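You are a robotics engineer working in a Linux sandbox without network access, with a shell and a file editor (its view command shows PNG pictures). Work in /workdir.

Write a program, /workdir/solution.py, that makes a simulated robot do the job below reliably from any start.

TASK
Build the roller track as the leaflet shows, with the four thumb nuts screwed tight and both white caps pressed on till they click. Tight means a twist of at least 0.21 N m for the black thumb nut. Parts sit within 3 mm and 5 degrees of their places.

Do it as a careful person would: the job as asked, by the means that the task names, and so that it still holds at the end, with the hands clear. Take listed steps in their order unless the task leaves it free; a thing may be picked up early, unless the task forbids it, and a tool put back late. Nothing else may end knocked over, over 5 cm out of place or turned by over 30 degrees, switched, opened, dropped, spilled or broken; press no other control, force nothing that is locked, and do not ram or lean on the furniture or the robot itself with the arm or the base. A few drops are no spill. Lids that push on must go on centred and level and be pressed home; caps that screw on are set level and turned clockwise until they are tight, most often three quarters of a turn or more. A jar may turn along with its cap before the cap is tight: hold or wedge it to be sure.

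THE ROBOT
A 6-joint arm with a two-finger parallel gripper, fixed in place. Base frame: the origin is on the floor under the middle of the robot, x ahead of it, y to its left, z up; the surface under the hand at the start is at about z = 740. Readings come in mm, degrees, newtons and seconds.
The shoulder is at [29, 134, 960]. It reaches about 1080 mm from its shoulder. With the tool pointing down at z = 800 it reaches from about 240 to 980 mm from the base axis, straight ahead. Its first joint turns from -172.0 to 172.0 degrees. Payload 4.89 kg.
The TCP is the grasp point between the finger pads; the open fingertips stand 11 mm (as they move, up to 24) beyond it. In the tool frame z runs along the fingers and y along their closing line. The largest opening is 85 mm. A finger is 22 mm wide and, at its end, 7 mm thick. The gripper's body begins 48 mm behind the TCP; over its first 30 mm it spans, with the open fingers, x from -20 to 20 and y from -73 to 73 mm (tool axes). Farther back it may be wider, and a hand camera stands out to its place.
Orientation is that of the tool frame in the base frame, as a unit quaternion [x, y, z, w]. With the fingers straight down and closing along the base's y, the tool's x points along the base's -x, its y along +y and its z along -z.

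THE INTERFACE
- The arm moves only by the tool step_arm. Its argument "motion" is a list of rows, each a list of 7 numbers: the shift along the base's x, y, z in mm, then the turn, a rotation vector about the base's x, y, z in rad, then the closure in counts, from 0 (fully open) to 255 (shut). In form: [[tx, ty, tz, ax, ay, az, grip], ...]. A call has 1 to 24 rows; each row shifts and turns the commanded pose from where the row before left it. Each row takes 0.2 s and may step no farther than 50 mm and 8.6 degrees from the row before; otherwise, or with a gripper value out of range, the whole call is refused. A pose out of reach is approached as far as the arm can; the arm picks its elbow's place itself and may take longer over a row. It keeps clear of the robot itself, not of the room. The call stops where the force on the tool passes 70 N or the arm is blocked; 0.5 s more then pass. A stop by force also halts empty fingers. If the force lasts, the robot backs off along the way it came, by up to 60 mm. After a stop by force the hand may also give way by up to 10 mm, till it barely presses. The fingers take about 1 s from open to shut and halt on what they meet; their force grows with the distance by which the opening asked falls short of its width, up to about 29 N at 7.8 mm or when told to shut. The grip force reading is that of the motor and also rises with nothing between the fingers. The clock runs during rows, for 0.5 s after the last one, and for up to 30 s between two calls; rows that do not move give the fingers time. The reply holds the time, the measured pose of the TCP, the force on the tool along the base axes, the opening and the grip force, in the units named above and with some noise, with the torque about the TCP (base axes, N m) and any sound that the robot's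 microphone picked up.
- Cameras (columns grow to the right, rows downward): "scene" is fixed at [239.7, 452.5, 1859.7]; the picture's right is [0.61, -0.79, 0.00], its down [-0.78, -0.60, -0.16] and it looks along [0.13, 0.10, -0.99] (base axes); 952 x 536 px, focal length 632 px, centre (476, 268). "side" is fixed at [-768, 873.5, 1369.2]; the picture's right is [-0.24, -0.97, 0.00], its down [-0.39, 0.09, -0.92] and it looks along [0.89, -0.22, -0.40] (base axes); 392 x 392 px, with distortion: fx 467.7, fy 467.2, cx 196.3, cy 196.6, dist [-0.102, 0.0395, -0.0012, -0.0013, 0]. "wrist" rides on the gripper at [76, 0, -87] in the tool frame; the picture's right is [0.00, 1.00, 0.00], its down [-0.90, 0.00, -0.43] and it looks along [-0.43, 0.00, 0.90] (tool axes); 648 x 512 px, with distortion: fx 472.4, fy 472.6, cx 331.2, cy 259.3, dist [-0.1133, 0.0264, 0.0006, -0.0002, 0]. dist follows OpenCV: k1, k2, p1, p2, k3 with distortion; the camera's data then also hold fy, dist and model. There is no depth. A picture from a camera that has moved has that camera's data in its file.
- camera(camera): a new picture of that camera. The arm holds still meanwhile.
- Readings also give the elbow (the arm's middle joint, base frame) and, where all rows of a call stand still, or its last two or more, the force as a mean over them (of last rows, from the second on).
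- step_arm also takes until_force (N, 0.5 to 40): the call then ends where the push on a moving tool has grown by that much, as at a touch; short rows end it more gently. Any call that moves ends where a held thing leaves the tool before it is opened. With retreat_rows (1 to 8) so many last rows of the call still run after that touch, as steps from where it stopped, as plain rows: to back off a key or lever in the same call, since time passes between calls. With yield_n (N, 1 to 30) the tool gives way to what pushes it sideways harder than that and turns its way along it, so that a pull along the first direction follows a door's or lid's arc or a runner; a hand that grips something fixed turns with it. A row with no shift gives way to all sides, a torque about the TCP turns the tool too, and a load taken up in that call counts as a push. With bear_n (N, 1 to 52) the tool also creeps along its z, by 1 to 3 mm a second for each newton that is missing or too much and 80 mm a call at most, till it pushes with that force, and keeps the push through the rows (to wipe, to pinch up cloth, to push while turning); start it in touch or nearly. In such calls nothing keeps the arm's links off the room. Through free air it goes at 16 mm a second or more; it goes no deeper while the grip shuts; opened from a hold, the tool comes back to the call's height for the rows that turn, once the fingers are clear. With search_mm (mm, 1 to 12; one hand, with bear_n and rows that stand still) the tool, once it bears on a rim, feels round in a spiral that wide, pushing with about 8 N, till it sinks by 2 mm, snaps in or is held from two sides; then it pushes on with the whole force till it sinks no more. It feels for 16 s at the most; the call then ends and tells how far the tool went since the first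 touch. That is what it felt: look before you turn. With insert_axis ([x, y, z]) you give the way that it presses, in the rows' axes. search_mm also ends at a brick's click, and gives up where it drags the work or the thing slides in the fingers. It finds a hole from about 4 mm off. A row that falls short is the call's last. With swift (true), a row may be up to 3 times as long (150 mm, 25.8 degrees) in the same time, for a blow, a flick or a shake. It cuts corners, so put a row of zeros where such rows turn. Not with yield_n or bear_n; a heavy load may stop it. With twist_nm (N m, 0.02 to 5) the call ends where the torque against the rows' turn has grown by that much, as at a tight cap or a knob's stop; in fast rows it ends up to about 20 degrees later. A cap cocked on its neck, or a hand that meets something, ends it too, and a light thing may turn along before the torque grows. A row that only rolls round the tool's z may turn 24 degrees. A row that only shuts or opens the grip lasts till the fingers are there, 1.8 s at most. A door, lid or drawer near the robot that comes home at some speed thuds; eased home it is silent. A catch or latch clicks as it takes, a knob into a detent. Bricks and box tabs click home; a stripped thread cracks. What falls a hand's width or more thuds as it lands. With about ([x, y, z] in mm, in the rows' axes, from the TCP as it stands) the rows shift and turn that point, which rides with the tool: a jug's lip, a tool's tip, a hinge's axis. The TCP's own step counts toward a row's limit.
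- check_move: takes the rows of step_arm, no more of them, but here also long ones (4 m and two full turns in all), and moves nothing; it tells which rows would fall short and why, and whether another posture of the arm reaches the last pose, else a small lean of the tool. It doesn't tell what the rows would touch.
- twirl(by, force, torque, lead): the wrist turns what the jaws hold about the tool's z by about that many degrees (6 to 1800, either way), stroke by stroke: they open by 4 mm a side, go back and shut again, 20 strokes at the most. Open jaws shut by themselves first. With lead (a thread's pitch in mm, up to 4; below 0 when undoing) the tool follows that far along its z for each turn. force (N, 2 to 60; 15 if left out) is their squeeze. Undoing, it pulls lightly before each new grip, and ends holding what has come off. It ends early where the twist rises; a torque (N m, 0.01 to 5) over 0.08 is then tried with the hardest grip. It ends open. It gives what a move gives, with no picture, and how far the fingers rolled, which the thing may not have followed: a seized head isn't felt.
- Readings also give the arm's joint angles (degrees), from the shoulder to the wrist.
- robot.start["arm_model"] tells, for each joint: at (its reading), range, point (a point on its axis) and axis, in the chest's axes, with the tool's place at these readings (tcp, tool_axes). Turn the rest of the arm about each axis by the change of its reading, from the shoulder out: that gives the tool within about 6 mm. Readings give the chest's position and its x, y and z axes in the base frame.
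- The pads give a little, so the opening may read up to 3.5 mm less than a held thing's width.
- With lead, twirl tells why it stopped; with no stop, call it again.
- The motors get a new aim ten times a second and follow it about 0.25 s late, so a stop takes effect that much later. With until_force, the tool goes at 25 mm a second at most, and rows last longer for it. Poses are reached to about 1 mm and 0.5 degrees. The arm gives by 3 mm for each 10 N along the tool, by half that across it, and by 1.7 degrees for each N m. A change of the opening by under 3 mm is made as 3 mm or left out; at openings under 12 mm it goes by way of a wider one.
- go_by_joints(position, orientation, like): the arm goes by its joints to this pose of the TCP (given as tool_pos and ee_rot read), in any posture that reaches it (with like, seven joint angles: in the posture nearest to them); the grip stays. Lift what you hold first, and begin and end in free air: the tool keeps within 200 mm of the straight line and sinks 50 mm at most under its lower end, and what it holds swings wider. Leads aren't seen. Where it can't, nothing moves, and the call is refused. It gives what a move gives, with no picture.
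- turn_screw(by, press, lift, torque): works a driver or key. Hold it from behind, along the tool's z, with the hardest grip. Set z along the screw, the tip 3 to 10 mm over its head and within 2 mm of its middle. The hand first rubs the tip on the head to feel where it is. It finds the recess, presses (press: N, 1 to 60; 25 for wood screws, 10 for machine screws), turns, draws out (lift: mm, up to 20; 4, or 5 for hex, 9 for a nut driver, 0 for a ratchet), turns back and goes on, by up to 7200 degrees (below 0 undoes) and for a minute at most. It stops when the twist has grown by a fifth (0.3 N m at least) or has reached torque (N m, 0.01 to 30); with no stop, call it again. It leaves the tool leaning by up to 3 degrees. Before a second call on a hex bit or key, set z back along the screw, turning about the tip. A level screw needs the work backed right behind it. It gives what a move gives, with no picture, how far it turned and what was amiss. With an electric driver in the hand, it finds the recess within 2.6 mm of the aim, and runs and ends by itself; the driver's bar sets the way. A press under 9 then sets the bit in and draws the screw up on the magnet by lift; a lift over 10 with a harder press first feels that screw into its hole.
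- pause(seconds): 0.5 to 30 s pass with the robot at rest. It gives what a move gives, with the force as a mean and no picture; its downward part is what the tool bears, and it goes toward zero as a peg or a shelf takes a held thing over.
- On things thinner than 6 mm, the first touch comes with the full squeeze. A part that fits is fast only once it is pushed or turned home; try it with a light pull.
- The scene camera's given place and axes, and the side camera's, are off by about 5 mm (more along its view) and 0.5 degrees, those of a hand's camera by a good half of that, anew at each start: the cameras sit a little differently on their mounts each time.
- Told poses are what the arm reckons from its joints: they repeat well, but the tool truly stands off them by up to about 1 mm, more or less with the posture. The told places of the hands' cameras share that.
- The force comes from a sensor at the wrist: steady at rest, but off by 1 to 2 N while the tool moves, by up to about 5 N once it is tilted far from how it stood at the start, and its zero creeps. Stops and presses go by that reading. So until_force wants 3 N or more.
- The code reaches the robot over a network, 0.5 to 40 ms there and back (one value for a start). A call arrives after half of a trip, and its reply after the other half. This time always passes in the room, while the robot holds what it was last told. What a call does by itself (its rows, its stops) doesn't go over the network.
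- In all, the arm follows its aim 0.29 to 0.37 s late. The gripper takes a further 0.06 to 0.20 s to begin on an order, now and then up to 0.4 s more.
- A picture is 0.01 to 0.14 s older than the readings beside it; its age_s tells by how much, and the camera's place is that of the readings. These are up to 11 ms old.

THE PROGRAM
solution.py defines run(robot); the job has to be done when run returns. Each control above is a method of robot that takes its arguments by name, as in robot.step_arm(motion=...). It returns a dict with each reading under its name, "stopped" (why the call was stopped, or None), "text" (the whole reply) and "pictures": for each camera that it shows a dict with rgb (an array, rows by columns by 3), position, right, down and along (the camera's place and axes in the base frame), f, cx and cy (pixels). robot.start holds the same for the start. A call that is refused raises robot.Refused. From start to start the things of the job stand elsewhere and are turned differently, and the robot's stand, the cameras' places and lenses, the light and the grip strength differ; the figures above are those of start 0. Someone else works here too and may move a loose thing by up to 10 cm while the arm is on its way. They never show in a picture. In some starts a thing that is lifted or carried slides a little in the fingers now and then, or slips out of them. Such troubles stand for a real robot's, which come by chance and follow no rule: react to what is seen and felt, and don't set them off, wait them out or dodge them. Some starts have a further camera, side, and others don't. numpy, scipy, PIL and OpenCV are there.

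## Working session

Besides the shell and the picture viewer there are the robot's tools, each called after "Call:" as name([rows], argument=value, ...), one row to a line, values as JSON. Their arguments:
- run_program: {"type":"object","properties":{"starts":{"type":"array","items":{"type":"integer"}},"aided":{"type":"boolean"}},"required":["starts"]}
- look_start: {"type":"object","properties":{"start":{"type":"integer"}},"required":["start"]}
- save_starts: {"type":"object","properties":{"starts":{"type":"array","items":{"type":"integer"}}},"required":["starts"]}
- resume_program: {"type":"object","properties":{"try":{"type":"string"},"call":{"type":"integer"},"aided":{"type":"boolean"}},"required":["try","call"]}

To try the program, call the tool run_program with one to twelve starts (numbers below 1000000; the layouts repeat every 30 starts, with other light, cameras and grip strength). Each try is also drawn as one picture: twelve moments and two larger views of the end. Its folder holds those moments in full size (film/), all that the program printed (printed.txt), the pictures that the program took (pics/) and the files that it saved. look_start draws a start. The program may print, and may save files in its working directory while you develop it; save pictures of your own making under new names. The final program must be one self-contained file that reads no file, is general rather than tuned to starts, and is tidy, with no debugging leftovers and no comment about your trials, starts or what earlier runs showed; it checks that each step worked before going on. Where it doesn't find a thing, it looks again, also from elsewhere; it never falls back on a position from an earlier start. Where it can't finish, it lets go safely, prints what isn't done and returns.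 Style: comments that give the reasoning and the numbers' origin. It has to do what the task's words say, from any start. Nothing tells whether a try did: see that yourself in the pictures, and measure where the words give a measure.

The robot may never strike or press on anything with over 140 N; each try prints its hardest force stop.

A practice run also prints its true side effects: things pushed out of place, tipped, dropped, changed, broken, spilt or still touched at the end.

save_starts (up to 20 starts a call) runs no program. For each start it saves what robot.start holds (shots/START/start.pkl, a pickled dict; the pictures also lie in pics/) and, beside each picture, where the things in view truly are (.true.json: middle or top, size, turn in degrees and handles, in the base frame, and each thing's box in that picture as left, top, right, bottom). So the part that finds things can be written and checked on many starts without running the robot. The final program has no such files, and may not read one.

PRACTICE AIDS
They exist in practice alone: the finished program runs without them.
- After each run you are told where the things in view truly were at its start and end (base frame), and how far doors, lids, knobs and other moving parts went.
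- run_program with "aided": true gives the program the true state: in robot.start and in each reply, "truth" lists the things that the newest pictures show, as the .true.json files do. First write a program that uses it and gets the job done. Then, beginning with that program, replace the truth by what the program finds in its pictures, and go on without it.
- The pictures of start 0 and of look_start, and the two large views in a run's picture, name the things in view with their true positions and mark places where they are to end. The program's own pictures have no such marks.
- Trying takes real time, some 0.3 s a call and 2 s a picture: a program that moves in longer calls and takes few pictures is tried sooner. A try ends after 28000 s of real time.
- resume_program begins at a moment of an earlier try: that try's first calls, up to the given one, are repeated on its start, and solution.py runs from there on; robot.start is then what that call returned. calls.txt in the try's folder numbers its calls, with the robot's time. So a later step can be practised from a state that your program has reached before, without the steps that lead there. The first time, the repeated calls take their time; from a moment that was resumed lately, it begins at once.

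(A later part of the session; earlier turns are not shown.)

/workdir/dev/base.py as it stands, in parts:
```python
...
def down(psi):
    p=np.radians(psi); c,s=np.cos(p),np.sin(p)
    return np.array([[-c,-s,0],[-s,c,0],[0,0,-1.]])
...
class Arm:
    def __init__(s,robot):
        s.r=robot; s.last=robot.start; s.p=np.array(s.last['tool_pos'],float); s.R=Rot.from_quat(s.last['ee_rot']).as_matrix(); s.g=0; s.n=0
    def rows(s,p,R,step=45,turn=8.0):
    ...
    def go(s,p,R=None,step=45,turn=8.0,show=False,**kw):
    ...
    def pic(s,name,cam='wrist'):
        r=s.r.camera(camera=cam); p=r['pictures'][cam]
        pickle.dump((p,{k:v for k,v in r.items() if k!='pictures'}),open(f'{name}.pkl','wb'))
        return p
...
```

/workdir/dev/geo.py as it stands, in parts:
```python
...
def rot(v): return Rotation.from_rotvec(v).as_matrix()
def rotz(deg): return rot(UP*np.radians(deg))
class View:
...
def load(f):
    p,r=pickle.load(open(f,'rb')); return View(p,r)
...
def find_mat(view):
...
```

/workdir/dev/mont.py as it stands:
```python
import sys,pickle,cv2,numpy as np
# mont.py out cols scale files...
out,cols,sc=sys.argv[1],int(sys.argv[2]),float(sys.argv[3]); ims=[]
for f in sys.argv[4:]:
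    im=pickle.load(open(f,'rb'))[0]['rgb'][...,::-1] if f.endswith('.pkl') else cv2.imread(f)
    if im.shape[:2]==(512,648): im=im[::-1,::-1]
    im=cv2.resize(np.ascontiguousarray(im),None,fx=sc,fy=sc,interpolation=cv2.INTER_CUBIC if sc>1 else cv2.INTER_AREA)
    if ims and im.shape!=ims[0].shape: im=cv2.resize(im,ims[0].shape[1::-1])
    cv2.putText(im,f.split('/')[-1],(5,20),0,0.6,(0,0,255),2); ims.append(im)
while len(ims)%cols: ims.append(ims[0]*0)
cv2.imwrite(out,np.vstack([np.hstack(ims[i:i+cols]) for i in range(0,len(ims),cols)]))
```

View /tmp/a.png

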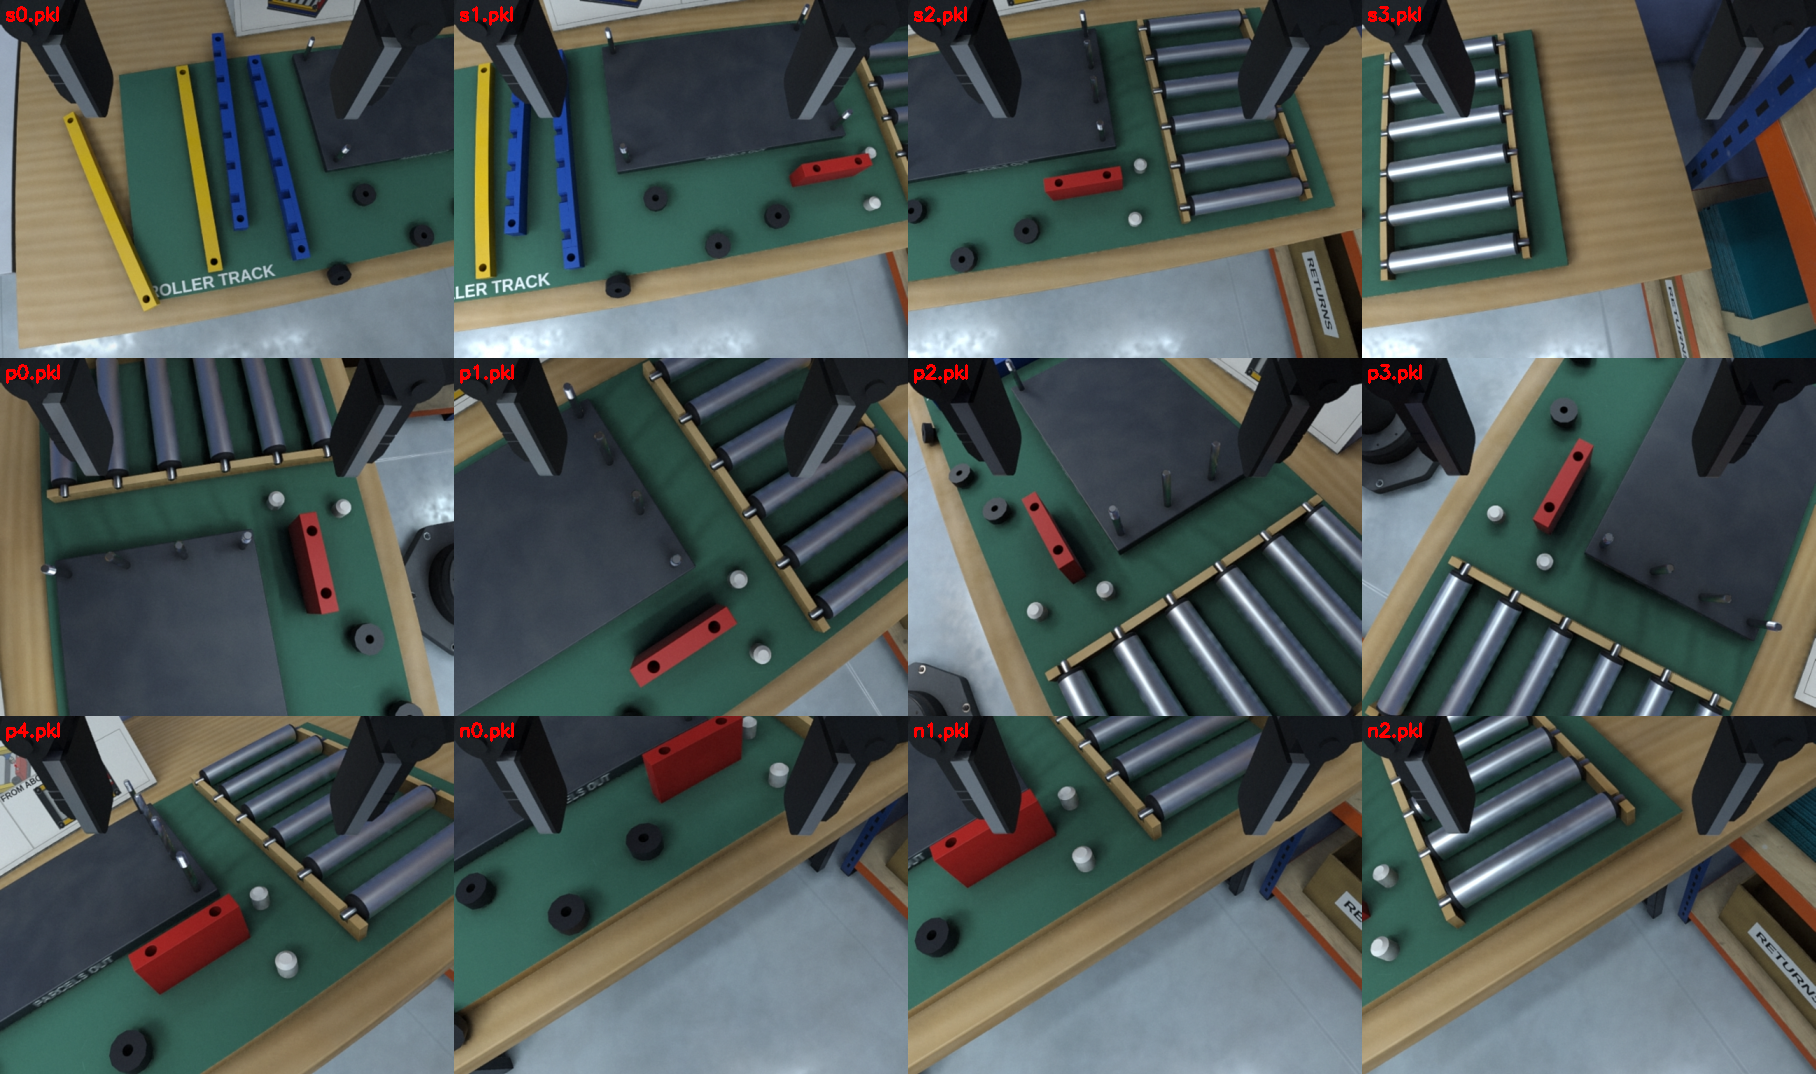

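```bash
cd /workdir; cat > /tmp/a.py <<'E'
import sys,glob; sys.path.insert(0,'dev')
from geo import *
np.set_printoptions(suppress=True,precision=3)
for d in sorted(glob.glob('runs/004_*')):
    A=[];B=[]
    for f in glob.glob(d+'/*.pkl'):
        v=load(f); R=Rotation.from_quat(v.reply['ee_rot']).as_matrix()
        A.append(R.T@(v.told_pos-v.reply['tool_pos'])); B.append(np.degrees(Rotation.from_matrix(R.T@v.told_R).as_rotvec()))
    print(d,np.mean(A,0),np.std(A,0),np.mean(B,0),np.std(B,0))
print(Rotation.from_rotvec(np.radians(np.mean(B,0))).as_matrix())
print({k:v for k,v in v.reply.items() if k!='text'})
E
python3 /tmp/a.py
cat > solution.py <<'E'
import sys; sys.path.insert(0,'/workdir/dev')
from base import *
from geo import *
def run(robot):
    log=open('log.txt','w'); np.set_printoptions(suppress=True,precision=2)
    a=Arm(robot)
    _,x,y,yaw=find_mat(View(robot.start['pictures']['scene']))
    F=rotz(yaw); W=lambda U,V,Z: np.array([x,y,0])+F@[U,V,Z]
    def rep(tag,r):
        R=Rot.from_quat(r['ee_rot']).as_matrix()
        print(tag,r['clock'],'dp',np.array(r['tool_pos'])-a.p,'dR',np.degrees(Rot.from_matrix(R@a.R.T).as_rotvec()),'F',r['ft_force'],r['ft_torque'],'op',r['opening'],r['grip_force'],r['stopped'],file=log)
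    def still(n=1): return robot.step_arm(motion=[[0]*6+[a.g]]*n)
    rep('go',a.go(W(-100,-330,1000),down(yaw+90+90)))
    for g in (0,40,80,120,150,170,190,205,220,240,255):
        a.g=g; r=still(); rep(f'g{g}',r); a.pic(f'f{g:03d}')
    for g in (220,190,150,80):
        a.g=g; r=still(); rep(f'g{g}',r)
    a.g=255; still()
    rep('go',a.go(W(0,0,850),down(yaw+90)))
    for i in range(3): rep('still',still())
    for d in (0.2,0.2,0.2,-0.5,1,-1,3): 
        rep(f'dx{d}',a.go(a.p+[d,0,0])); 
    rep('still',still())
    for d in (0.1,0.1,-0.3,1): 
        rep(f'dyaw{d}',a.go(a.p,rotz(d)@a.R)); 
    rep('still',still())
    rep('go',a.go(W(0,0,800)))
    for g in (255,205,170,0):
        a.g=g; rep('grip',still(2))
        r=robot.step_arm(motion=[[0,0,-2,0,0,0,g]]*20,until_force=4); rep('touch',r); print(r['text'],file=log)
        rep('still',still(3))
        a.p=np.array(r['tool_pos']); rep('up',a.go(W(0,0,800))); rep('still',still(3))
    print(robot.check_move(motion=[[600,600,0,0,0,0,0]]),file=log)
E
```

```text
Traceback (most recent call last):
  File "/tmp/a.py", line 7, in <module>
    v=load(f); R=Rotation.from_quat(v.reply['ee_rot']).as_matrix()
                                    ~~~~~~~^^^^^^^^^^
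KeyError: 'ee_rot'
```

Call:
run_program(starts=[0])

```text
start 0: the program ran to its end; ended at 69 s after 67 calls; force stops 0; side effects: none; picture: runs/005_start0/film.png
truly, at the start (base frame, mm): notched rail middle [306.0, 688.0, 764.0], turned -135.0 degrees; guide bar middle [191.0, 731.0, 760.0], turned -136.0 degrees; notched rail middle [267.0, 727.0, 764.0], turned 45.0 degrees; guide bar middle [207.0, 868.0, 760.0], turned -147.0 degrees; track roller middle [581.0, 220.0, 766.0], turned 45.0 degrees; track roller middle [619.0, 259.0, 766.0], turned 45.0 degrees; track roller middle [658.0, 298.0, 766.0], turned 45.0 degrees; track roller middle [697.0, 337.0, 766.0], turned 45.0 degrees; track roller middle [736.0, 375.0, 766.0], turned 45.0 degrees; track roller middle [775.0, 414.0, 766.0], turned 45.0 degrees; end stop middle [438.0, 448.0, 775.0], turned -147.0 degrees; black thumb nut middle [290.0, 441.0, 755.0], turned -51.0 degrees; black thumb nut middle [330.0, 515.0, 760.0], turned -28.0 degrees; black thumb nut middle [244.0, 521.0, 760.0], turned -172.0 degrees; black thumb nut middle [374.0, 436.0, 760.0], turned -45.0 degrees; pin cap middle [491.0, 286.0, 760.0], turned 89.0 degrees
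truly, at the end (base frame, mm): notched rail middle [306.0, 688.0, 764.0], turned -135.0 degrees; guide bar middle [191.0, 731.0, 760.0], turned -136.0 degrees; notched rail middle [267.0, 727.0, 764.0], turned 45.0 degrees; guide bar middle [207.0, 868.0, 760.0], turned -147.0 degrees; track roller middle [581.0, 220.0, 766.0], turned 45.0 degrees; track roller middle [619.0, 259.0, 766.0], turned 45.0 degrees; track roller middle [658.0, 298.0, 766.0], turned 45.0 degrees; track roller middle [697.0, 337.0, 766.0], turned 45.0 degrees; track roller middle [736.0, 375.0, 766.0], turned 45.0 degrees; track roller middle [775.0, 414.0, 766.0], turned 45.0 degrees; end stop middle [438.0, 448.0, 775.0], turned -147.0 degrees; black thumb nut middle [290.0, 441.0, 755.0], turned -51.0 degrees; black thumb nut middle [330.0, 515.0, 760.0], turned -28.0 degrees; black thumb nut middle [244.0, 521.0, 760.0], turned -172.0 degrees; black thumb nut middle [374.0, 436.0, 760.0], turned -45.0 degrees; pin cap middle [491.0, 286.0, 760.0], turned 89.0 degrees
```

```bash
cd /workdir; d=$(ls -d runs/* | tail -1); echo $d; grep -v -E "^(tool_pos|ee_rot|ft_|opening|grip_force|joint angles|elbow|joints allow|chest|go \[)" $d/log.txt | cut -c1-900; cd $d;  python3 ../../dev/mont.py /tmp/a.png 4 0.7 f???.pkl
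```

```text
runs/005_start0
go 5.0 dp [ 0.16 -0.87  0.2 ] dR [-0.04 -0.11 -0.03] F [0.1, -0.3, 0.5] [0.06, 0.01, -0.01] op 85.2 0.0 None
g0 5.8 dp [ 0.16 -0.97  0.  ] dR [-0.04 -0.11 -0.03] F [0.3, 0.0, 0.0] [0.03, 0.03, -0.01] op 85.2 0.0 None
g40 6.9 dp [ 0.16 -0.97  0.1 ] dR [-0.04 -0.11 -0.03] F [0.1, 0.0, 0.1] [0.03, 0.01, -0.02] op 72.4 0.1 None
g80 8.2 dp [ 0.16 -0.97  0.1 ] dR [-0.04 -0.11 -0.03] F [0.1, -0.3, 0.2] [0.06, 0.0, -0.01] op 58.5 0.1 None
g120 9.4 dp [ 0.16 -0.97  0.1 ] dR [-0.04 -0.11 -0.03] F [0.2, -0.1, 0.2] [0.04, 0.01, -0.02] op 45.2 0.1 None
g150 10.7 dp [ 0.16 -0.97  0.1 ] dR [-0.04 -0.11 -0.03] F [0.3, 0.1, 0.2] [0.01, 0.03, -0.02] op 35.2 0.1 None
g170 11.8 dp [ 0.16 -0.97  0.1 ] dR [-0.04 -0.11 -0.03] F [0.3, -0.1, 0.2] [0.04, 0.03, -0.01] op 28.4 0.0 None
g190 12.9 dp [ 0.16 -0.97  0.1 ] dR [-0.04 -0.11 -0.03] F [0.1, -0.3, 0.1] [0.07, 0.0, 0.0] op 21.2 0.1 None
g205 13.9 dp [ 0.16 -0.97  0.1 ] dR [-0.04 -0.11 -0.03] F [0.2, -0.3, 0.2] [0.06, 0.01, 0.0] op 16.3 0.1 None
g220 15.0 dp [ 0.16 -0.97  0.1 ] dR [-0.04 -0.11 -0.03] F [0.4, -0.1, 0.0] [0.03, 0.04, -0.01] op 11.2 0.0 None
g240 16.1 dp [ 0.16 -0.97  0.1 ] dR [-0.04 -0.11 -0.03] F [0.1, -0.2, 0.0] [0.06, 0.0, -0.01] op 4.4 0.1 None
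g255 17.1 dp [ 0.16 -0.97  0.  ] dR [-0.04 -0.11 -0.03] F [0.3, -0.2, 0.2] [0.06, 0.03, -0.01] op 0.0 23.1 None
g220 18.4 dp [ 0.16 -0.97  0.  ] dR [-0.04 -0.11 -0.03] F [0.2, 0.0, -0.1] [0.03, 0.02, 0.0] op 12.1 0.1 None
g190 19.5 dp [ 0.16 -0.97  0.1 ] dR [-0.04 -0.11 -0.03] F [0.1, 0.0, 0.1] [0.03, 0.0, -0.01] op 21.9 0.0 None
g150 20.7 dp [ 0.16 -0.97  0.1 ] dR [-0.04 -0.11 -0.03] F [0.3, -0.2, 0.0] [0.05, 0.03, -0.01] op 34.9 0.1 None
g80 21.9 dp [ 0.16 -0.97  0.  ] dR [-0.04 -0.11 -0.03] F [0.3, -0.3, -0.1] [0.06, 0.01, -0.02] op 58.8 0.0 None
go 26.8 dp [-0.6 -0.1  0.3] dR [-0.11 -0.04 -0.08] F [-0.2, 0.0, 0.1] [0.01, -0.04, -0.01] op 0.0 22.5 None
still 27.6 dp [-1.1 -0.5  0.3] dR [-0.17 -0.19  0.03] F [-0.1, 0.2, 0.0] [-0.02, -0.02, 0.01] op 0.0 23.2 None
still 28.5 dp [-1.1 -0.5  0.3] dR [-0.17 -0.19  0.03] F [-0.2, 0.3, 0.0] [-0.03, -0.04, 0.01] op 0.0 23.3 None
still 29.3 dp [-1.1 -0.5  0.2] dR [-0.17 -0.19  0.03] F [0.1, 0.1, 0.0] [0.0, 0.0, 0.0] op 0.0 23.0 None
dx0.2 30.2 dp [-1.3 -0.5  0.2] dR [-0.17 -0.19  0.03] F [0.0, 0.2, 0.1] [-0.03, -0.01, 0.01] op 0.0 23.1 None
dx0.2 31.0 dp [-1.5 -0.5  0.3] dR [-0.17 -0.19  0.03] F [-0.1, 0.2, 0.0] [-0.01, -0.02, 0.01] op 0.0 23.3 None
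dx0.2 31.9 dp [-0.8  0.2  0.2] dR [-0.17 -0.19  0.03] F [-0.1, 0.2, 0.3] [-0.02, -0.03, -0.01] op 0.0 23.5 None
dx-0.5 32.7 dp [-1.2 -0.5  0.3] dR [-0.17 -0.19  0.03] F [-0.1, -0.1, 0.3] [0.02, -0.03, -0.01] op 0.0 23.1 None
dx1 33.5 dp [-0.8 -0.8  0.1] dR [-0.11 -0.04  0.03] F [-0.3, -0.4, 0.2] [0.08, -0.07, 0.0] op 0.0 22.9 None
dx-1 34.4 dp [-1.2 -0.3  0.2] dR [-0.17 -0.19  0.03] F [0.2, 0.2, 0.3] [-0.01, 0.02, 0.0] op 0.0 22.9 None
dx3 35.2 dp [-0.8 -0.2  0. ] dR [-0.11 -0.04  0.03] F [-0.4, 0.0, 0.2] [-0.01, -0.05, 0.01] op 0.0 23.2 None
still 36.1 dp [-0.8 -0.1  0.1] dR [-0.17 -0.19  0.03] F [-0.6, 0.1, 0.1] [-0.01, -0.09, 0.0] op 0.0 23.0 None
dyaw0.1 36.9 dp [-0.8 -0.1  0.1] dR [-0.17 -0.19 -0.07] F [-0.6, 0.0, 0.2] [0.0, -0.08, 0.0] op 0.0 22.9 None
dyaw0.1 37.8 dp [-0.8 -0.1  0.1] dR [-0.17 -0.19 -0.17] F [-0.6, -0.1, 0.2] [0.01, -0.09, 0.01] op 0.0 22.7 None
dyaw-0.3 38.6 dp [-0.8 -0.1  0.1] dR [-0.17 -0.19  0.13] F [-0.6, -0.1, 0.2] [0.0, -0.08, 0.0] op 0.0 23.0 None
dyaw1 39.4 dp [-0.8 -0.2  0.1] dR [-0.17 -0.19 -0.1 ] F [-0.5, 0.1, 0.2] [-0.01, -0.08, 0.01] op 0.0 22.9 None
still 40.3 dp [-0.8 -0.2  0.1] dR [-0.17 -0.19 -0.1 ] F [-0.4, 0.2, -0.1] [-0.02, -0.07, 0.01] op 0.0 23.2 None
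go 41.3 dp [-0.4 -0.1  0.8] dR [-0.17 -0.19 -0.1 ] F [-0.1, 0.4, 0.5] [-0.04, -0.04, 0.0] op 0.0 22.9 None
grip 42.4 dp [-0.3 -0.3  0.4] dR [-0.17 -0.19 -0.1 ] F [0.0, 0.2, 0.3] [-0.01, -0.01, 0.0] op 0.0 23.2 None
touch 44.5 dp [ -0.8  -0.7 -10.1] dR [-0.11 -0.04 -0.1 ] F [-0.2, 0.3, 0.8] [-0.03, -0.05, 0.02] op 0.0 22.7 stopped in row 8: the force on the tool changed by as much as was asked; the commanded pose now lies on the row's line, as far along as the tool got
clock: 44.5
stopped in row 8: the force on the tool changed by as much as was asked; the commanded pose now lies on the row's line, as far along as the tool got
still 45.7 dp [ -0.8  -0.7 -10.1] dR [-0.11 -0.04 -0.1 ] F [-0.5, 0.0, 0.5] [-0.02, -0.07, 0.0] op 0.0 24.0 None
up 46.5 dp [ 0.3  0.1 -0.2] dR [-0.17 -0.19 -0.1 ] F [0.1, 0.3, -0.1] [-0.06, 0.0, 0.0] op 0.0 22.9 None
still 47.8 dp [ 0.3  0.1 -0.4] dR [-0.17 -0.19 -0.1 ] F [0.1, 0.2, -0.2] [-0.02, 0.0, 0.0] op 0.0 23.4 None
grip 49.0 dp [ 0.3  0.1 -0.4] dR [-0.17 -0.19 -0.1 ] F [0.2, 0.3, -0.1] [-0.03, 0.02, -0.03] op 16.8 0.2 None
touch 51.0 dp [ 0.2  0.3 -9.6] dR [-0.11 -0.04 -0.1 ] F [-0.3, -0.4, 0.8] [0.05, -0.06, 0.0] op 16.8 0.0 stopped in row 7: the force on the tool changed by as much as was asked; the commanded pose now lies on the row's line, as far along as the tool got
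clock: 51.0
stopped in row 7: the force on the tool changed by as much as was asked; the commanded pose now lies on the row's line, as far along as the tool got
still 52.2 dp [ 0.2  0.3 -9.6] dR [-0.11 -0.04 -0.1 ] F [-0.3, -0.1, 0.7] [0.01, -0.04, 0.0] op 16.8 0.1 None
up 53.0 dp [ 0.2  0.2 -0.3] dR [-0.17 -0.19 -0.1 ] F [-0.2, 0.2, -0.1] [-0.02, -0.03, 0.0] op 16.8 0.0 None
still 54.3 dp [ 0.3  0.2 -0.5] dR [-0.17 -0.19 -0.1 ] F [-0.1, 0.0, -0.1] [0.01, -0.03, 0.0] op 16.8 0.1 None
grip 55.5 dp [ 0.3  0.3 -0.5] dR [-0.17 -0.19 -0.1 ] F [-0.1, 0.2, -0.1] [-0.02, -0.02, 0.0] op 28.1 0.1 None
touch 57.5 dp [ -0.3  -0.3 -10.3] dR [-0.11 -0.04 -0.1 ] F [-0.1, 0.1, 1.2] [0.01, -0.04, 0.0] op 28.1 0.0 stopped in row 7: the force on the tool changed by as much as was asked; the commanded pose now lies on the row's line, as far along as the tool got
clock: 57.5
stopped in row 7: the force on the tool changed by as much as was asked; the commanded pose now lies on the row's line, as far along as the tool got
still 58.7 dp [ -0.3  -0.3 -10.3] dR [-0.11 -0.04 -0.1 ] F [-0.1, 0.0, 0.8] [-0.01, -0.02, 0.0] op 28.1 0.1 None
up 59.6 dp [0.4 0.3 0.1] dR [-0.17 -0.19 -0.1 ] F [-0.6, 0.2, 0.0] [-0.02, -0.11, -0.02] op 28.1 0.1 None
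still 60.8 dp [0.4 0.3 0. ] dR [-0.17 -0.19 -0.1 ] F [-0.5, 0.0, -0.1] [0.01, -0.09, -0.02] op 28.1 0.0 None
grip 62.7 dp [0.4 0.3 0. ] dR [-0.17 -0.19 -0.1 ] F [-0.5, 0.2, -0.1] [-0.01, -0.1, -0.01] op 85.2 0.1 None
touch 66.0 dp [  0.7   0.4 -23.3] dR [-0.11 -0.04 -0.1 ] F [0.3, -0.3, 1.1] [0.04, 0.02, -0.01] op 85.2 0.4 stopped in row 14: the force on the tool changed by as much as was asked; the commanded pose now lies on the row's line, as far along as the tool got
clock: 66.0
stopped in row 14: the force on the tool changed by as much as was asked; the commanded pose now lies on the row's line, as far along as the tool got
still 67.2 dp [  0.6   0.5 -23.3] dR [-0.11 -0.04 -0.1 ] F [0.1, -0.2, 0.7] [0.02, 0.02, 0.0] op 85.2 0.4 None
up 68.0 dp [-0.7 -0.4  0.3] dR [-0.17 -0.19 -0.1 ] F [-0.2, 0.3, 0.1] [-0.03, -0.04, 0.0] op 85.2 0.1 None
still 69.3 dp [-0.6 -0.4  0.1] dR [-0.17 -0.19 -0.1 ] F [-0.2, 0.2, 0.1] [-0.01, -0.05, -0.02] op 85.2 0.0 None
{'stopped': None, 'text': 'would fall short: row 1 (row 1: joint 3 at its end (1 is at the shoulder); short by 642.0 mm and 0.0 degrees; no clear posture reaches the last pose from here)', 'would fall short': 'row 1 (row 1: joint 3 at its end (1 is at the shoulder); short by 642.0 mm and 0.0 degrees; no clear posture reaches the last pose from here)', 'pictures': {}}
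```

View /tmp/a.png

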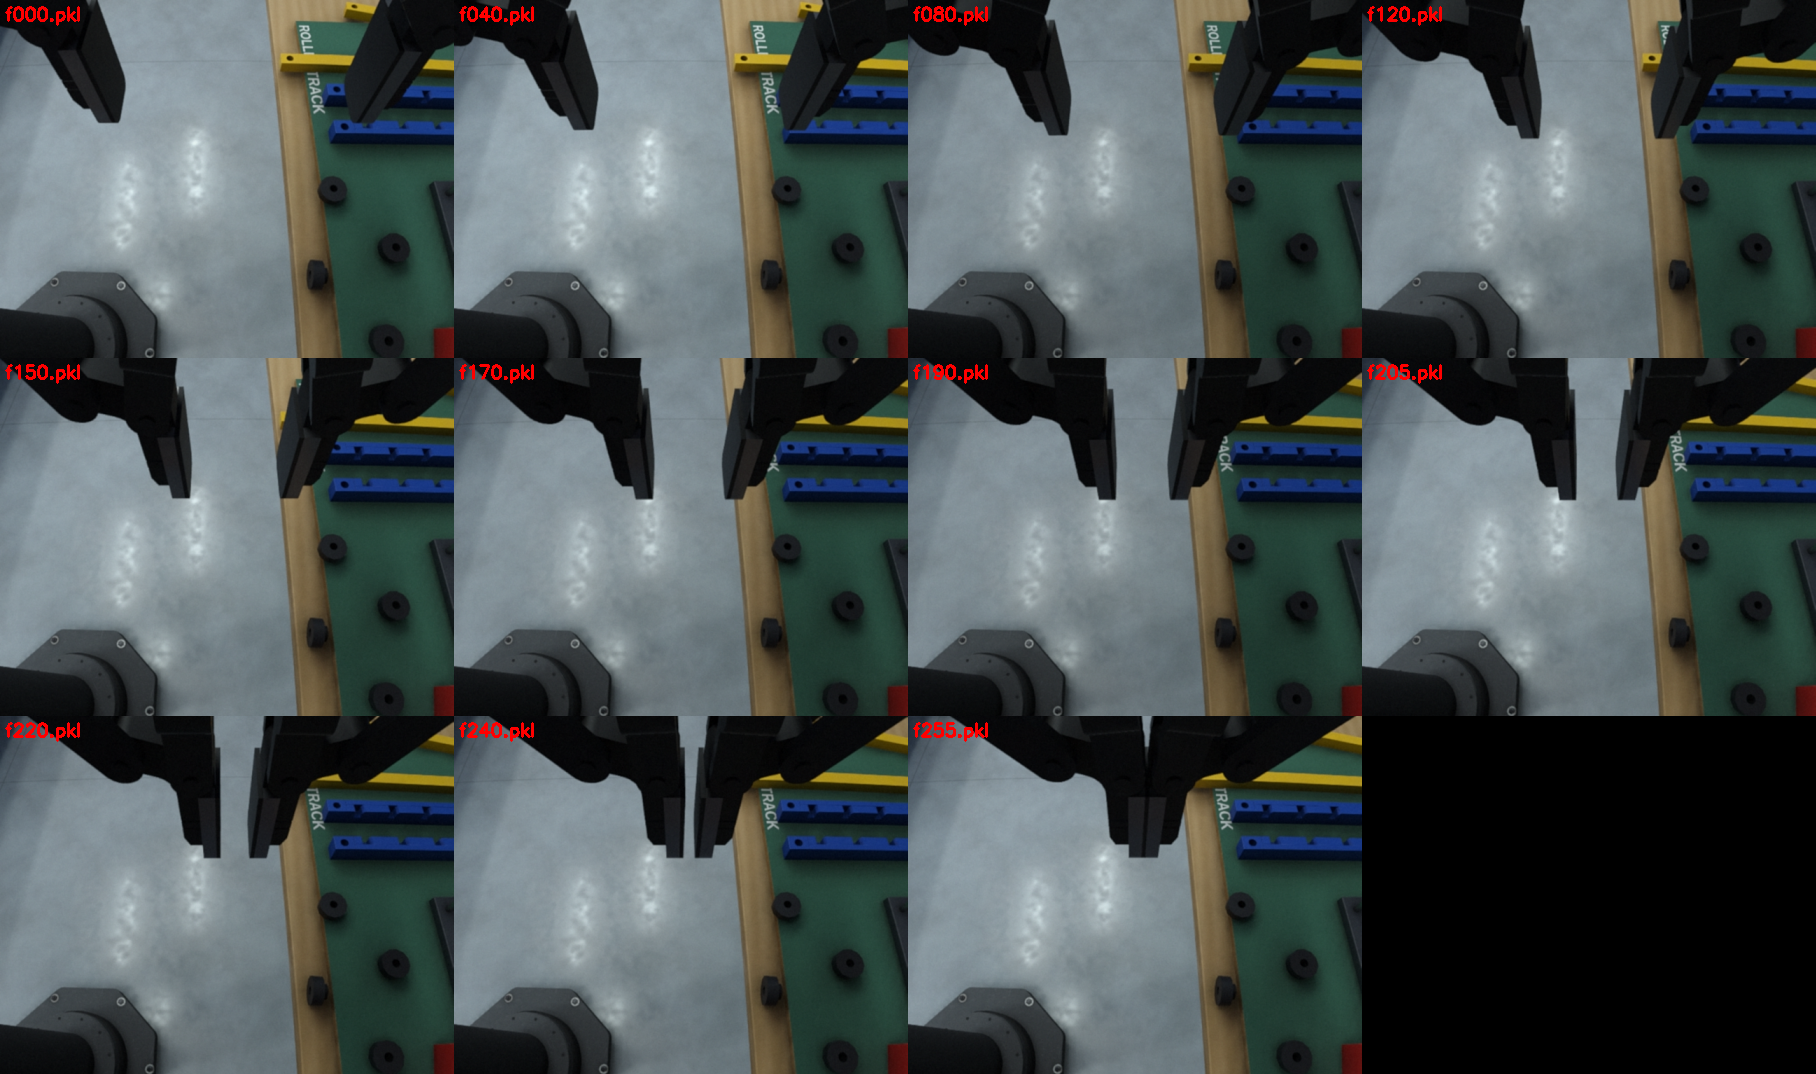

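```bash
cd /workdir; cat > solution.py <<'E'
import sys; sys.path.insert(0,'/workdir/dev')
from base import *
from geo import *
def run(robot):
    log=open('log.txt','w'); np.set_printoptions(suppress=True,precision=2,linewidth=200)
    a=Arm(robot)
    _,x,y,yaw=find_mat(View(robot.start['pictures']['scene']))
    F=rotz(yaw); W=lambda U,V,Z: np.array([x,y,0])+F@[U,V,Z]
    def rep(tag,r):
        R=Rot.from_quat(r['ee_rot']).as_matrix()
        print(tag,'cmd',a.p-p0,'is',np.array(r['tool_pos'])-p0,'dR',np.degrees(Rot.from_matrix(R@a.R.T).as_rotvec()),r['joint angles'],file=log)
    def still(n=1): return robot.step_arm(motion=[[0]*6+[a.g]]*n)
    p0=W(0,0,880)
    a.go(p0,down(yaw+90)); rep('s',still())
    for ax in range(3):
        for i in range(12): rep('+',a.go(a.p+np.eye(3)[ax]*0.25))
        for i in range(5): rep('-',a.go(a.p-np.eye(3)[ax]*0.25))
    for i in range(8): rep('yaw',a.go(a.p,rotz(0.05)@a.R))
    rng=np.random.default_rng(0); M=[]
    for i in range(14):
        a.go(p0+rng.normal(0,20,3),rot(rng.normal(0,0.1,3))@down(yaw+90+rng.normal(0,30))); r=still(); v=View(a.pic('x'))
        R=Rot.from_quat(r['ee_rot']).as_matrix()
        M.append([*(R.T@(v.told_pos-r['tool_pos'])),*np.degrees(Rot.from_matrix(R.T@v.told_R).as_rotvec())])
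    print(np.mean(M,0),np.std(M,0),file=log)
    print(pickle.load(open('x.pkl','rb'))[1],file=log)
E
python3 - <<'E'
import pickle,numpy as np
from scipy.spatial.transform import Rotation
np.set_printoptions(suppress=True,precision=4)
M=[];N=[]
for s in range(40):
    d=pickle.load(open(f'/workdir/shots/{s}/start.pkl','rb')); p=d['pictures']['wrist']; R=np.array(d['arm_model']['tool_axes']).T
    M.append(R.T@(p['position']-d['tool_pos'])); N.append((R.T@np.column_stack([p['right'],p['down'],p['along']])).ravel())
print(np.mean(M,0),np.std(M,0));print(np.mean(N,0),np.std(N,0))
E
```

```text
[ 76.2896   0.0073 -86.6545] [0.1883 0.2296 0.1556]
[-0.0001 -0.9027 -0.4304  1.     -0.0002  0.0002 -0.0003 -0.4304  0.9027] [0.001  0.0003 0.0007 0.     0.001  0.0009 0.0008 0.0007 0.0003]
```

Call:
run_program(starts=[0])

```text
start 0: the program ran to its end; ended at 91 s after 103 calls; force stops 0; side effects: none; picture: runs/006_start0/film.png
truly, at the start (base frame, mm): notched rail middle [306.0, 688.0, 764.0], turned -135.0 degrees; guide bar middle [191.0, 731.0, 760.0], turned -136.0 degrees; notched rail middle [267.0, 727.0, 764.0], turned 45.0 degrees; guide bar middle [207.0, 868.0, 760.0], turned -147.0 degrees; track roller middle [581.0, 220.0, 766.0], turned 45.0 degrees; track roller middle [619.0, 259.0, 766.0], turned 45.0 degrees; track roller middle [658.0, 298.0, 766.0], turned 45.0 degrees; track roller middle [697.0, 337.0, 766.0], turned 45.0 degrees; track roller middle [736.0, 375.0, 766.0], turned 45.0 degrees; track roller middle [775.0, 414.0, 766.0], turned 45.0 degrees; end stop middle [438.0, 448.0, 775.0], turned -147.0 degrees; black thumb nut middle [290.0, 441.0, 755.0], turned -51.0 degrees; black thumb nut middle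 [330.0, 515.0, 760.0], turned -28.0 degrees; black thumb nut middle [244.0, 521.0, 760.0], turned -172.0 degrees; black thumb nut middle [374.0, 436.0, 760.0], turned -45.0 degrees; pin cap middle [491.0, 286.0, 760.0], turned 89.0 degrees
truly, at the end (base frame, mm): notched rail middle [306.0, 688.0, 764.0], turned -135.0 degrees; guide bar middle [191.0, 731.0, 760.0], turned -136.0 degrees; notched rail middle [267.0, 727.0, 764.0], turned 45.0 degrees; guide bar middle [207.0, 868.0, 760.0], turned -147.0 degrees; track roller middle [581.0, 220.0, 766.0], turned 45.0 degrees; track roller middle [619.0, 259.0, 766.0], turned 45.0 degrees; track roller middle [658.0, 298.0, 766.0], turned 45.0 degrees; track roller middle [697.0, 337.0, 766.0], turned 45.0 degrees; track roller middle [736.0, 375.0, 766.0], turned 45.0 degrees; track roller middle [775.0, 414.0, 766.0], turned 45.0 degrees; end stop middle [438.0, 448.0, 775.0], turned -147.0 degrees; black thumb nut middle [290.0, 441.0, 755.0], turned -51.0 degrees; black thumb nut middle [330.0, 515.0, 760.0], turned -28.0 degrees; black thumb nut middle [244.0, 521.0, 760.0], turned -172.0 degrees; black thumb nut middle [374.0, 436.0, 760.0], turned -45.0 degrees; pin cap middle [491.0, 286.0, 760.0], turned 89.0 degrees
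```

```bash
cd /workdir; d=$(ls -d runs/* | tail -1); cat $d/log.txt | sed 's/  */ /g'
```

```text
s cmd [0. 0. 0.] is [0.3 0. 0.6] dR [ 0.19 -0.17 0.13] [40.4, 37.0, 0.0, 79.9, 117.0, 90.0, -4.6]
+ cmd [0.25 0. 0. ] is [0.4 0. 0.6] dR [ 0.19 -0.17 0.13] [40.4, 37.0, 0.0, 79.9, 117.0, 90.0, -4.6]
+ cmd [0.5 0. 0. ] is [0.3 0. 0.6] dR [ 0.19 -0.17 0.13] [40.4, 37.0, 0.0, 79.9, 117.0, 90.0, -4.6]
+ cmd [0.75 0. 0. ] is [0.3 0. 0.6] dR [ 0.19 -0.17 0.13] [40.4, 37.0, 0.0, 79.9, 117.0, 90.0, -4.6]
+ cmd [1. 0. 0.] is [0.4 0. 0.6] dR [ 0.19 -0.17 0.13] [40.4, 37.0, 0.0, 79.9, 117.0, 90.0, -4.6]
+ cmd [1.25 0. 0. ] is [1.6 0. 0.5] dR [ 0.19 -0.17 0.13] [40.4, 37.1, 0.0, 79.7, 116.9, 90.0, -4.7]
+ cmd [1.5 0. 0. ] is [1.6 0. 0.5] dR [ 0.19 -0.17 0.13] [40.4, 37.1, 0.0, 79.7, 117.0, 90.0, -4.7]
+ cmd [1.75 0. 0. ] is [1.5 0. 0.5] dR [ 0.19 -0.17 0.13] [40.4, 37.1, 0.0, 79.7, 117.0, 90.0, -4.7]
+ cmd [2. 0. 0.] is [1.5 0. 0.5] dR [ 0.19 -0.17 0.13] [40.4, 37.1, 0.0, 79.7, 117.0, 90.0, -4.7]
+ cmd [2.25 0. 0. ] is [1.5 0. 0.5] dR [ 0.19 -0.17 0.13] [40.4, 37.1, 0.0, 79.7, 117.0, 90.0, -4.7]
+ cmd [2.5 0. 0. ] is [1.5 0. 0.5] dR [ 0.19 -0.17 0.13] [40.4, 37.1, 0.0, 79.7, 117.0, 90.0, -4.7]
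+ cmd [2.75 0. 0. ] is [2.5 0.5 0.5] dR [ 0.04 -0.11 0.13] [40.4, 37.2, 0.0, 79.5, 116.9, 90.0, -4.7]
+ cmd [3. 0. 0.] is [2.4 0.5 0.6] dR [ 0.19 -0.17 0.13] [40.4, 37.2, 0.0, 79.5, 116.9, 90.0, -4.7]
- cmd [2.75 0. 0. ] is [2.4 0.5 0.6] dR [ 0.19 -0.17 0.13] [40.4, 37.2, 0.0, 79.5, 116.9, 90.0, -4.7]
- cmd [2.5 0. 0. ] is [2.4 0.5 0.6] dR [ 0.19 -0.17 0.13] [40.4, 37.2, 0.0, 79.5, 116.9, 90.0, -4.7]
- cmd [2.25 0. 0. ] is [1.8 0. 0.6] dR [ 0.19 -0.17 0.13] [40.4, 37.1, 0.0, 79.7, 117.0, 90.0, -4.7]
- cmd [2. 0. 0.] is [1.8 0. 0.5] dR [ 0.19 -0.17 0.13] [40.4, 37.1, 0.0, 79.7, 116.9, 90.0, -4.7]
- cmd [1.75 0. 0. ] is [1.8 0. 0.5] dR [ 0.19 -0.17 0.13] [40.4, 37.1, 0.0, 79.7, 116.9, 90.0, -4.7]
+ cmd [1.75 0.25 0. ] is [1.9 0. 0.5] dR [ 0.19 -0.17 0.13] [40.4, 37.1, 0.0, 79.7, 116.9, 90.0, -4.7]
+ cmd [1.75 0.5 0. ] is [1.8 0. 0.5] dR [ 0.19 -0.17 0.13] [40.4, 37.1, 0.0, 79.7, 116.9, 90.0, -4.7]
+ cmd [1.75 0.75 0. ] is [1.8 0. 0.5] dR [ 0.19 -0.17 0.13] [40.4, 37.1, 0.0, 79.7, 116.9, 90.0, -4.7]
+ cmd [1.75 1. 0. ] is [1. 0.5 0.7] dR [ 0.19 -0.17 0.13] [40.4, 37.1, 0.0, 79.7, 116.9, 90.0, -4.6]
+ cmd [1.75 1.25 0. ] is [1.7 1.3 0.6] dR [ 0.04 -0.11 0.13] [40.4, 37.2, 0.0, 79.5, 116.8, 90.0, -4.6]
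+ cmd [1.75 1.5 0. ] is [1.7 1.2 0.7] dR [ 0.19 -0.17 0.13] [40.4, 37.2, 0.0, 79.5, 116.8, 90.0, -4.6]
+ cmd [1.75 1.75 0. ] is [1.7 1.2 0.7] dR [ 0.19 -0.17 0.13] [40.4, 37.2, 0.0, 79.5, 116.8, 90.0, -4.6]
+ cmd [1.75 2. 0. ] is [1.7 1.2 0.7] dR [ 0.19 -0.17 0.13] [40.4, 37.2, 0.0, 79.5, 116.8, 90.0, -4.6]
+ cmd [1.75 2.25 0. ] is [1.7 1.2 0.7] dR [ 0.19 -0.17 0.13] [40.4, 37.2, 0.0, 79.5, 116.8, 90.0, -4.6]
+ cmd [1.75 2.5 0. ] is [1.7 1.2 0.7] dR [ 0.19 -0.17 0.13] [40.4, 37.2, 0.0, 79.5, 116.8, 90.0, -4.6]
+ cmd [1.75 2.75 0. ] is [1.3 2.1 0.8] dR [ 0.19 -0.17 0.13] [40.5, 37.3, 0.0, 79.4, 116.8, 90.0, -4.6]
+ cmd [1.75 3. 0. ] is [1.3 2.1 0.8] dR [ 0.19 -0.17 0.13] [40.5, 37.3, 0.0, 79.4, 116.8, 90.0, -4.6]
- cmd [1.75 2.75 0. ] is [1.3 2.1 0.8] dR [ 0.19 -0.17 0.13] [40.5, 37.3, 0.0, 79.4, 116.8, 90.0, -4.6]
- cmd [1.75 2.5 0. ] is [1.3 2.1 0.8] dR [ 0.19 -0.17 0.13] [40.5, 37.3, 0.0, 79.4, 116.8, 90.0, -4.6]
- cmd [1.75 2.25 0. ] is [1.3 2.1 0.8] dR [ 0.19 -0.17 0.13] [40.5, 37.3, 0.0, 79.4, 116.8, 90.0, -4.6]
- cmd [1.75 2. 0. ] is [1.8 1.2 0.9] dR [ 0.19 -0.17 0.13] [40.4, 37.2, 0.0, 79.5, 116.8, 90.0, -4.6]
- cmd [1.75 1.75 0. ] is [1.8 1.2 0.9] dR [ 0.19 -0.17 0.13] [40.4, 37.2, 0.0, 79.5, 116.8, 90.0, -4.6]
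+ cmd [1.75 1.75 0.25] is [1.8 1.2 0.8] dR [ 0.19 -0.17 0.13] [40.4, 37.2, 0.0, 79.5, 116.8, 90.0, -4.6]
+ cmd [1.75 1.75 0.5 ] is [1.8 1.2 0.8] dR [ 0.19 -0.17 0.13] [40.4, 37.2, 0.0, 79.5, 116.8, 90.0, -4.6]
+ cmd [1.75 1.75 0.75] is [1.8 1.2 0.8] dR [ 0.19 -0.17 0.13] [40.4, 37.2, 0.0, 79.5, 116.8, 90.0, -4.6]
+ cmd [1.75 1.75 1. ] is [1.8 1.2 1.7] dR [ 0.19 -0.17 0.13] [40.4, 37.2, 0.0, 79.4, 116.7, 90.0, -4.6]
+ cmd [1.75 1.75 1.25] is [1.8 1.2 1.6] dR [ 0.19 -0.17 0.13] [40.4, 37.2, 0.0, 79.4, 116.7, 90.0, -4.6]
+ cmd [1.75 1.75 1.5 ] is [1.8 1.2 1.7] dR [ 0.19 -0.17 0.13] [40.4, 37.2, 0.0, 79.4, 116.7, 90.0, -4.6]
+ cmd [1.75 1.75 1.75] is [1.8 1.2 1.7] dR [ 0.19 -0.17 0.13] [40.4, 37.2, 0.0, 79.4, 116.7, 90.0, -4.6]
+ cmd [1.75 1.75 2. ] is [1.8 1.2 1.7] dR [ 0.19 -0.17 0.13] [40.4, 37.2, 0.0, 79.4, 116.7, 90.0, -4.6]
+ cmd [1.75 1.75 2.25] is [1.7 1.3 2.8] dR [ 0.19 -0.17 0.13] [40.4, 37.1, 0.0, 79.3, 116.6, 90.0, -4.6]
+ cmd [1.75 1.75 2.5 ] is [1.7 1.2 2.8] dR [ 0.19 -0.17 0.13] [40.4, 37.1, 0.0, 79.3, 116.6, 90.0, -4.6]
+ cmd [1.75 1.75 2.75] is [1.7 1.2 2.8] dR [ 0.19 -0.17 0.13] [40.4, 37.1, 0.0, 79.3, 116.6, 90.0, -4.6]
+ cmd [1.75 1.75 3. ] is [1.7 1.3 2.8] dR [ 0.19 -0.17 0.13] [40.4, 37.1, 0.0, 79.3, 116.6, 90.0, -4.6]
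- cmd [1.75 1.75 2.75] is [1.7 1.2 2.8] dR [ 0.19 -0.17 0.13] [40.4, 37.1, 0.0, 79.3, 116.6, 90.0, -4.6]
- cmd [1.75 1.75 2.5 ] is [1.7 1.3 2.8] dR [ 0.19 -0.17 0.13] [40.4, 37.1, 0.0, 79.3, 116.6, 90.0, -4.6]
- cmd [1.75 1.75 2.25] is [1.7 1.2 2.8] dR [ 0.19 -0.17 0.13] [40.4, 37.1, 0.0, 79.3, 116.6, 90.0, -4.6]
- cmd [1.75 1.75 2. ] is [1.7 1.2 2.8] dR [ 0.19 -0.17 0.13] [40.4, 37.1, 0.0, 79.3, 116.6, 90.0, -4.6]
- cmd [1.75 1.75 1.75] is [2. 1.2 1.6] dR [ 0.19 -0.17 0.13] [40.4, 37.2, 0.0, 79.4, 116.7, 90.0, -4.6]
yaw cmd [1.75 1.75 1.75] is [2. 1.3 1.7] dR [ 0.19 -0.17 0.08] [40.4, 37.2, 0.0, 79.4, 116.7, 90.0, -4.6]
yaw cmd [1.75 1.75 1.75] is [2. 1.3 1.7] dR [ 0.19 -0.17 0.03] [40.4, 37.2, 0.0, 79.4, 116.7, 90.0, -4.6]
yaw cmd [1.75 1.75 1.75] is [2. 1.3 1.7] dR [ 0.19 -0.17 -0.02] [40.4, 37.2, 0.0, 79.4, 116.7, 90.0, -4.6]
yaw cmd [1.75 1.75 1.75] is [2. 1.3 1.7] dR [ 0.19 -0.17 -0.07] [40.4, 37.2, 0.0, 79.4, 116.7, 90.0, -4.6]
yaw cmd [1.75 1.75 1.75] is [2. 1.3 1.7] dR [ 0.19 -0.17 -0.12] [40.4, 37.2, 0.0, 79.4, 116.7, 90.0, -4.6]
yaw cmd [1.75 1.75 1.75] is [2. 1.3 1.7] dR [ 0.19 -0.17 -0.17] [40.4, 37.2, 0.0, 79.4, 116.7, 90.0, -4.6]
yaw cmd [1.75 1.75 1.75] is [2. 1.3 1.7] dR [ 0.19 -0.17 -0.22] [40.4, 37.2, 0.0, 79.4, 116.7, 90.0, -4.6]
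yaw cmd [1.75 1.75 1.75] is [2. 1.3 1.7] dR [ 0.19 -0.17 -0.27] [40.4, 37.2, 0.0, 79.4, 116.7, 90.0, -4.6]
[ 76.48 0.09 -86.71 -19.96 -20.03 88.49] [0.16 0.17 0.16 0.06 0.04 0.06]
{'stopped': None, 'text': 'taken', 'taken': ''}
```

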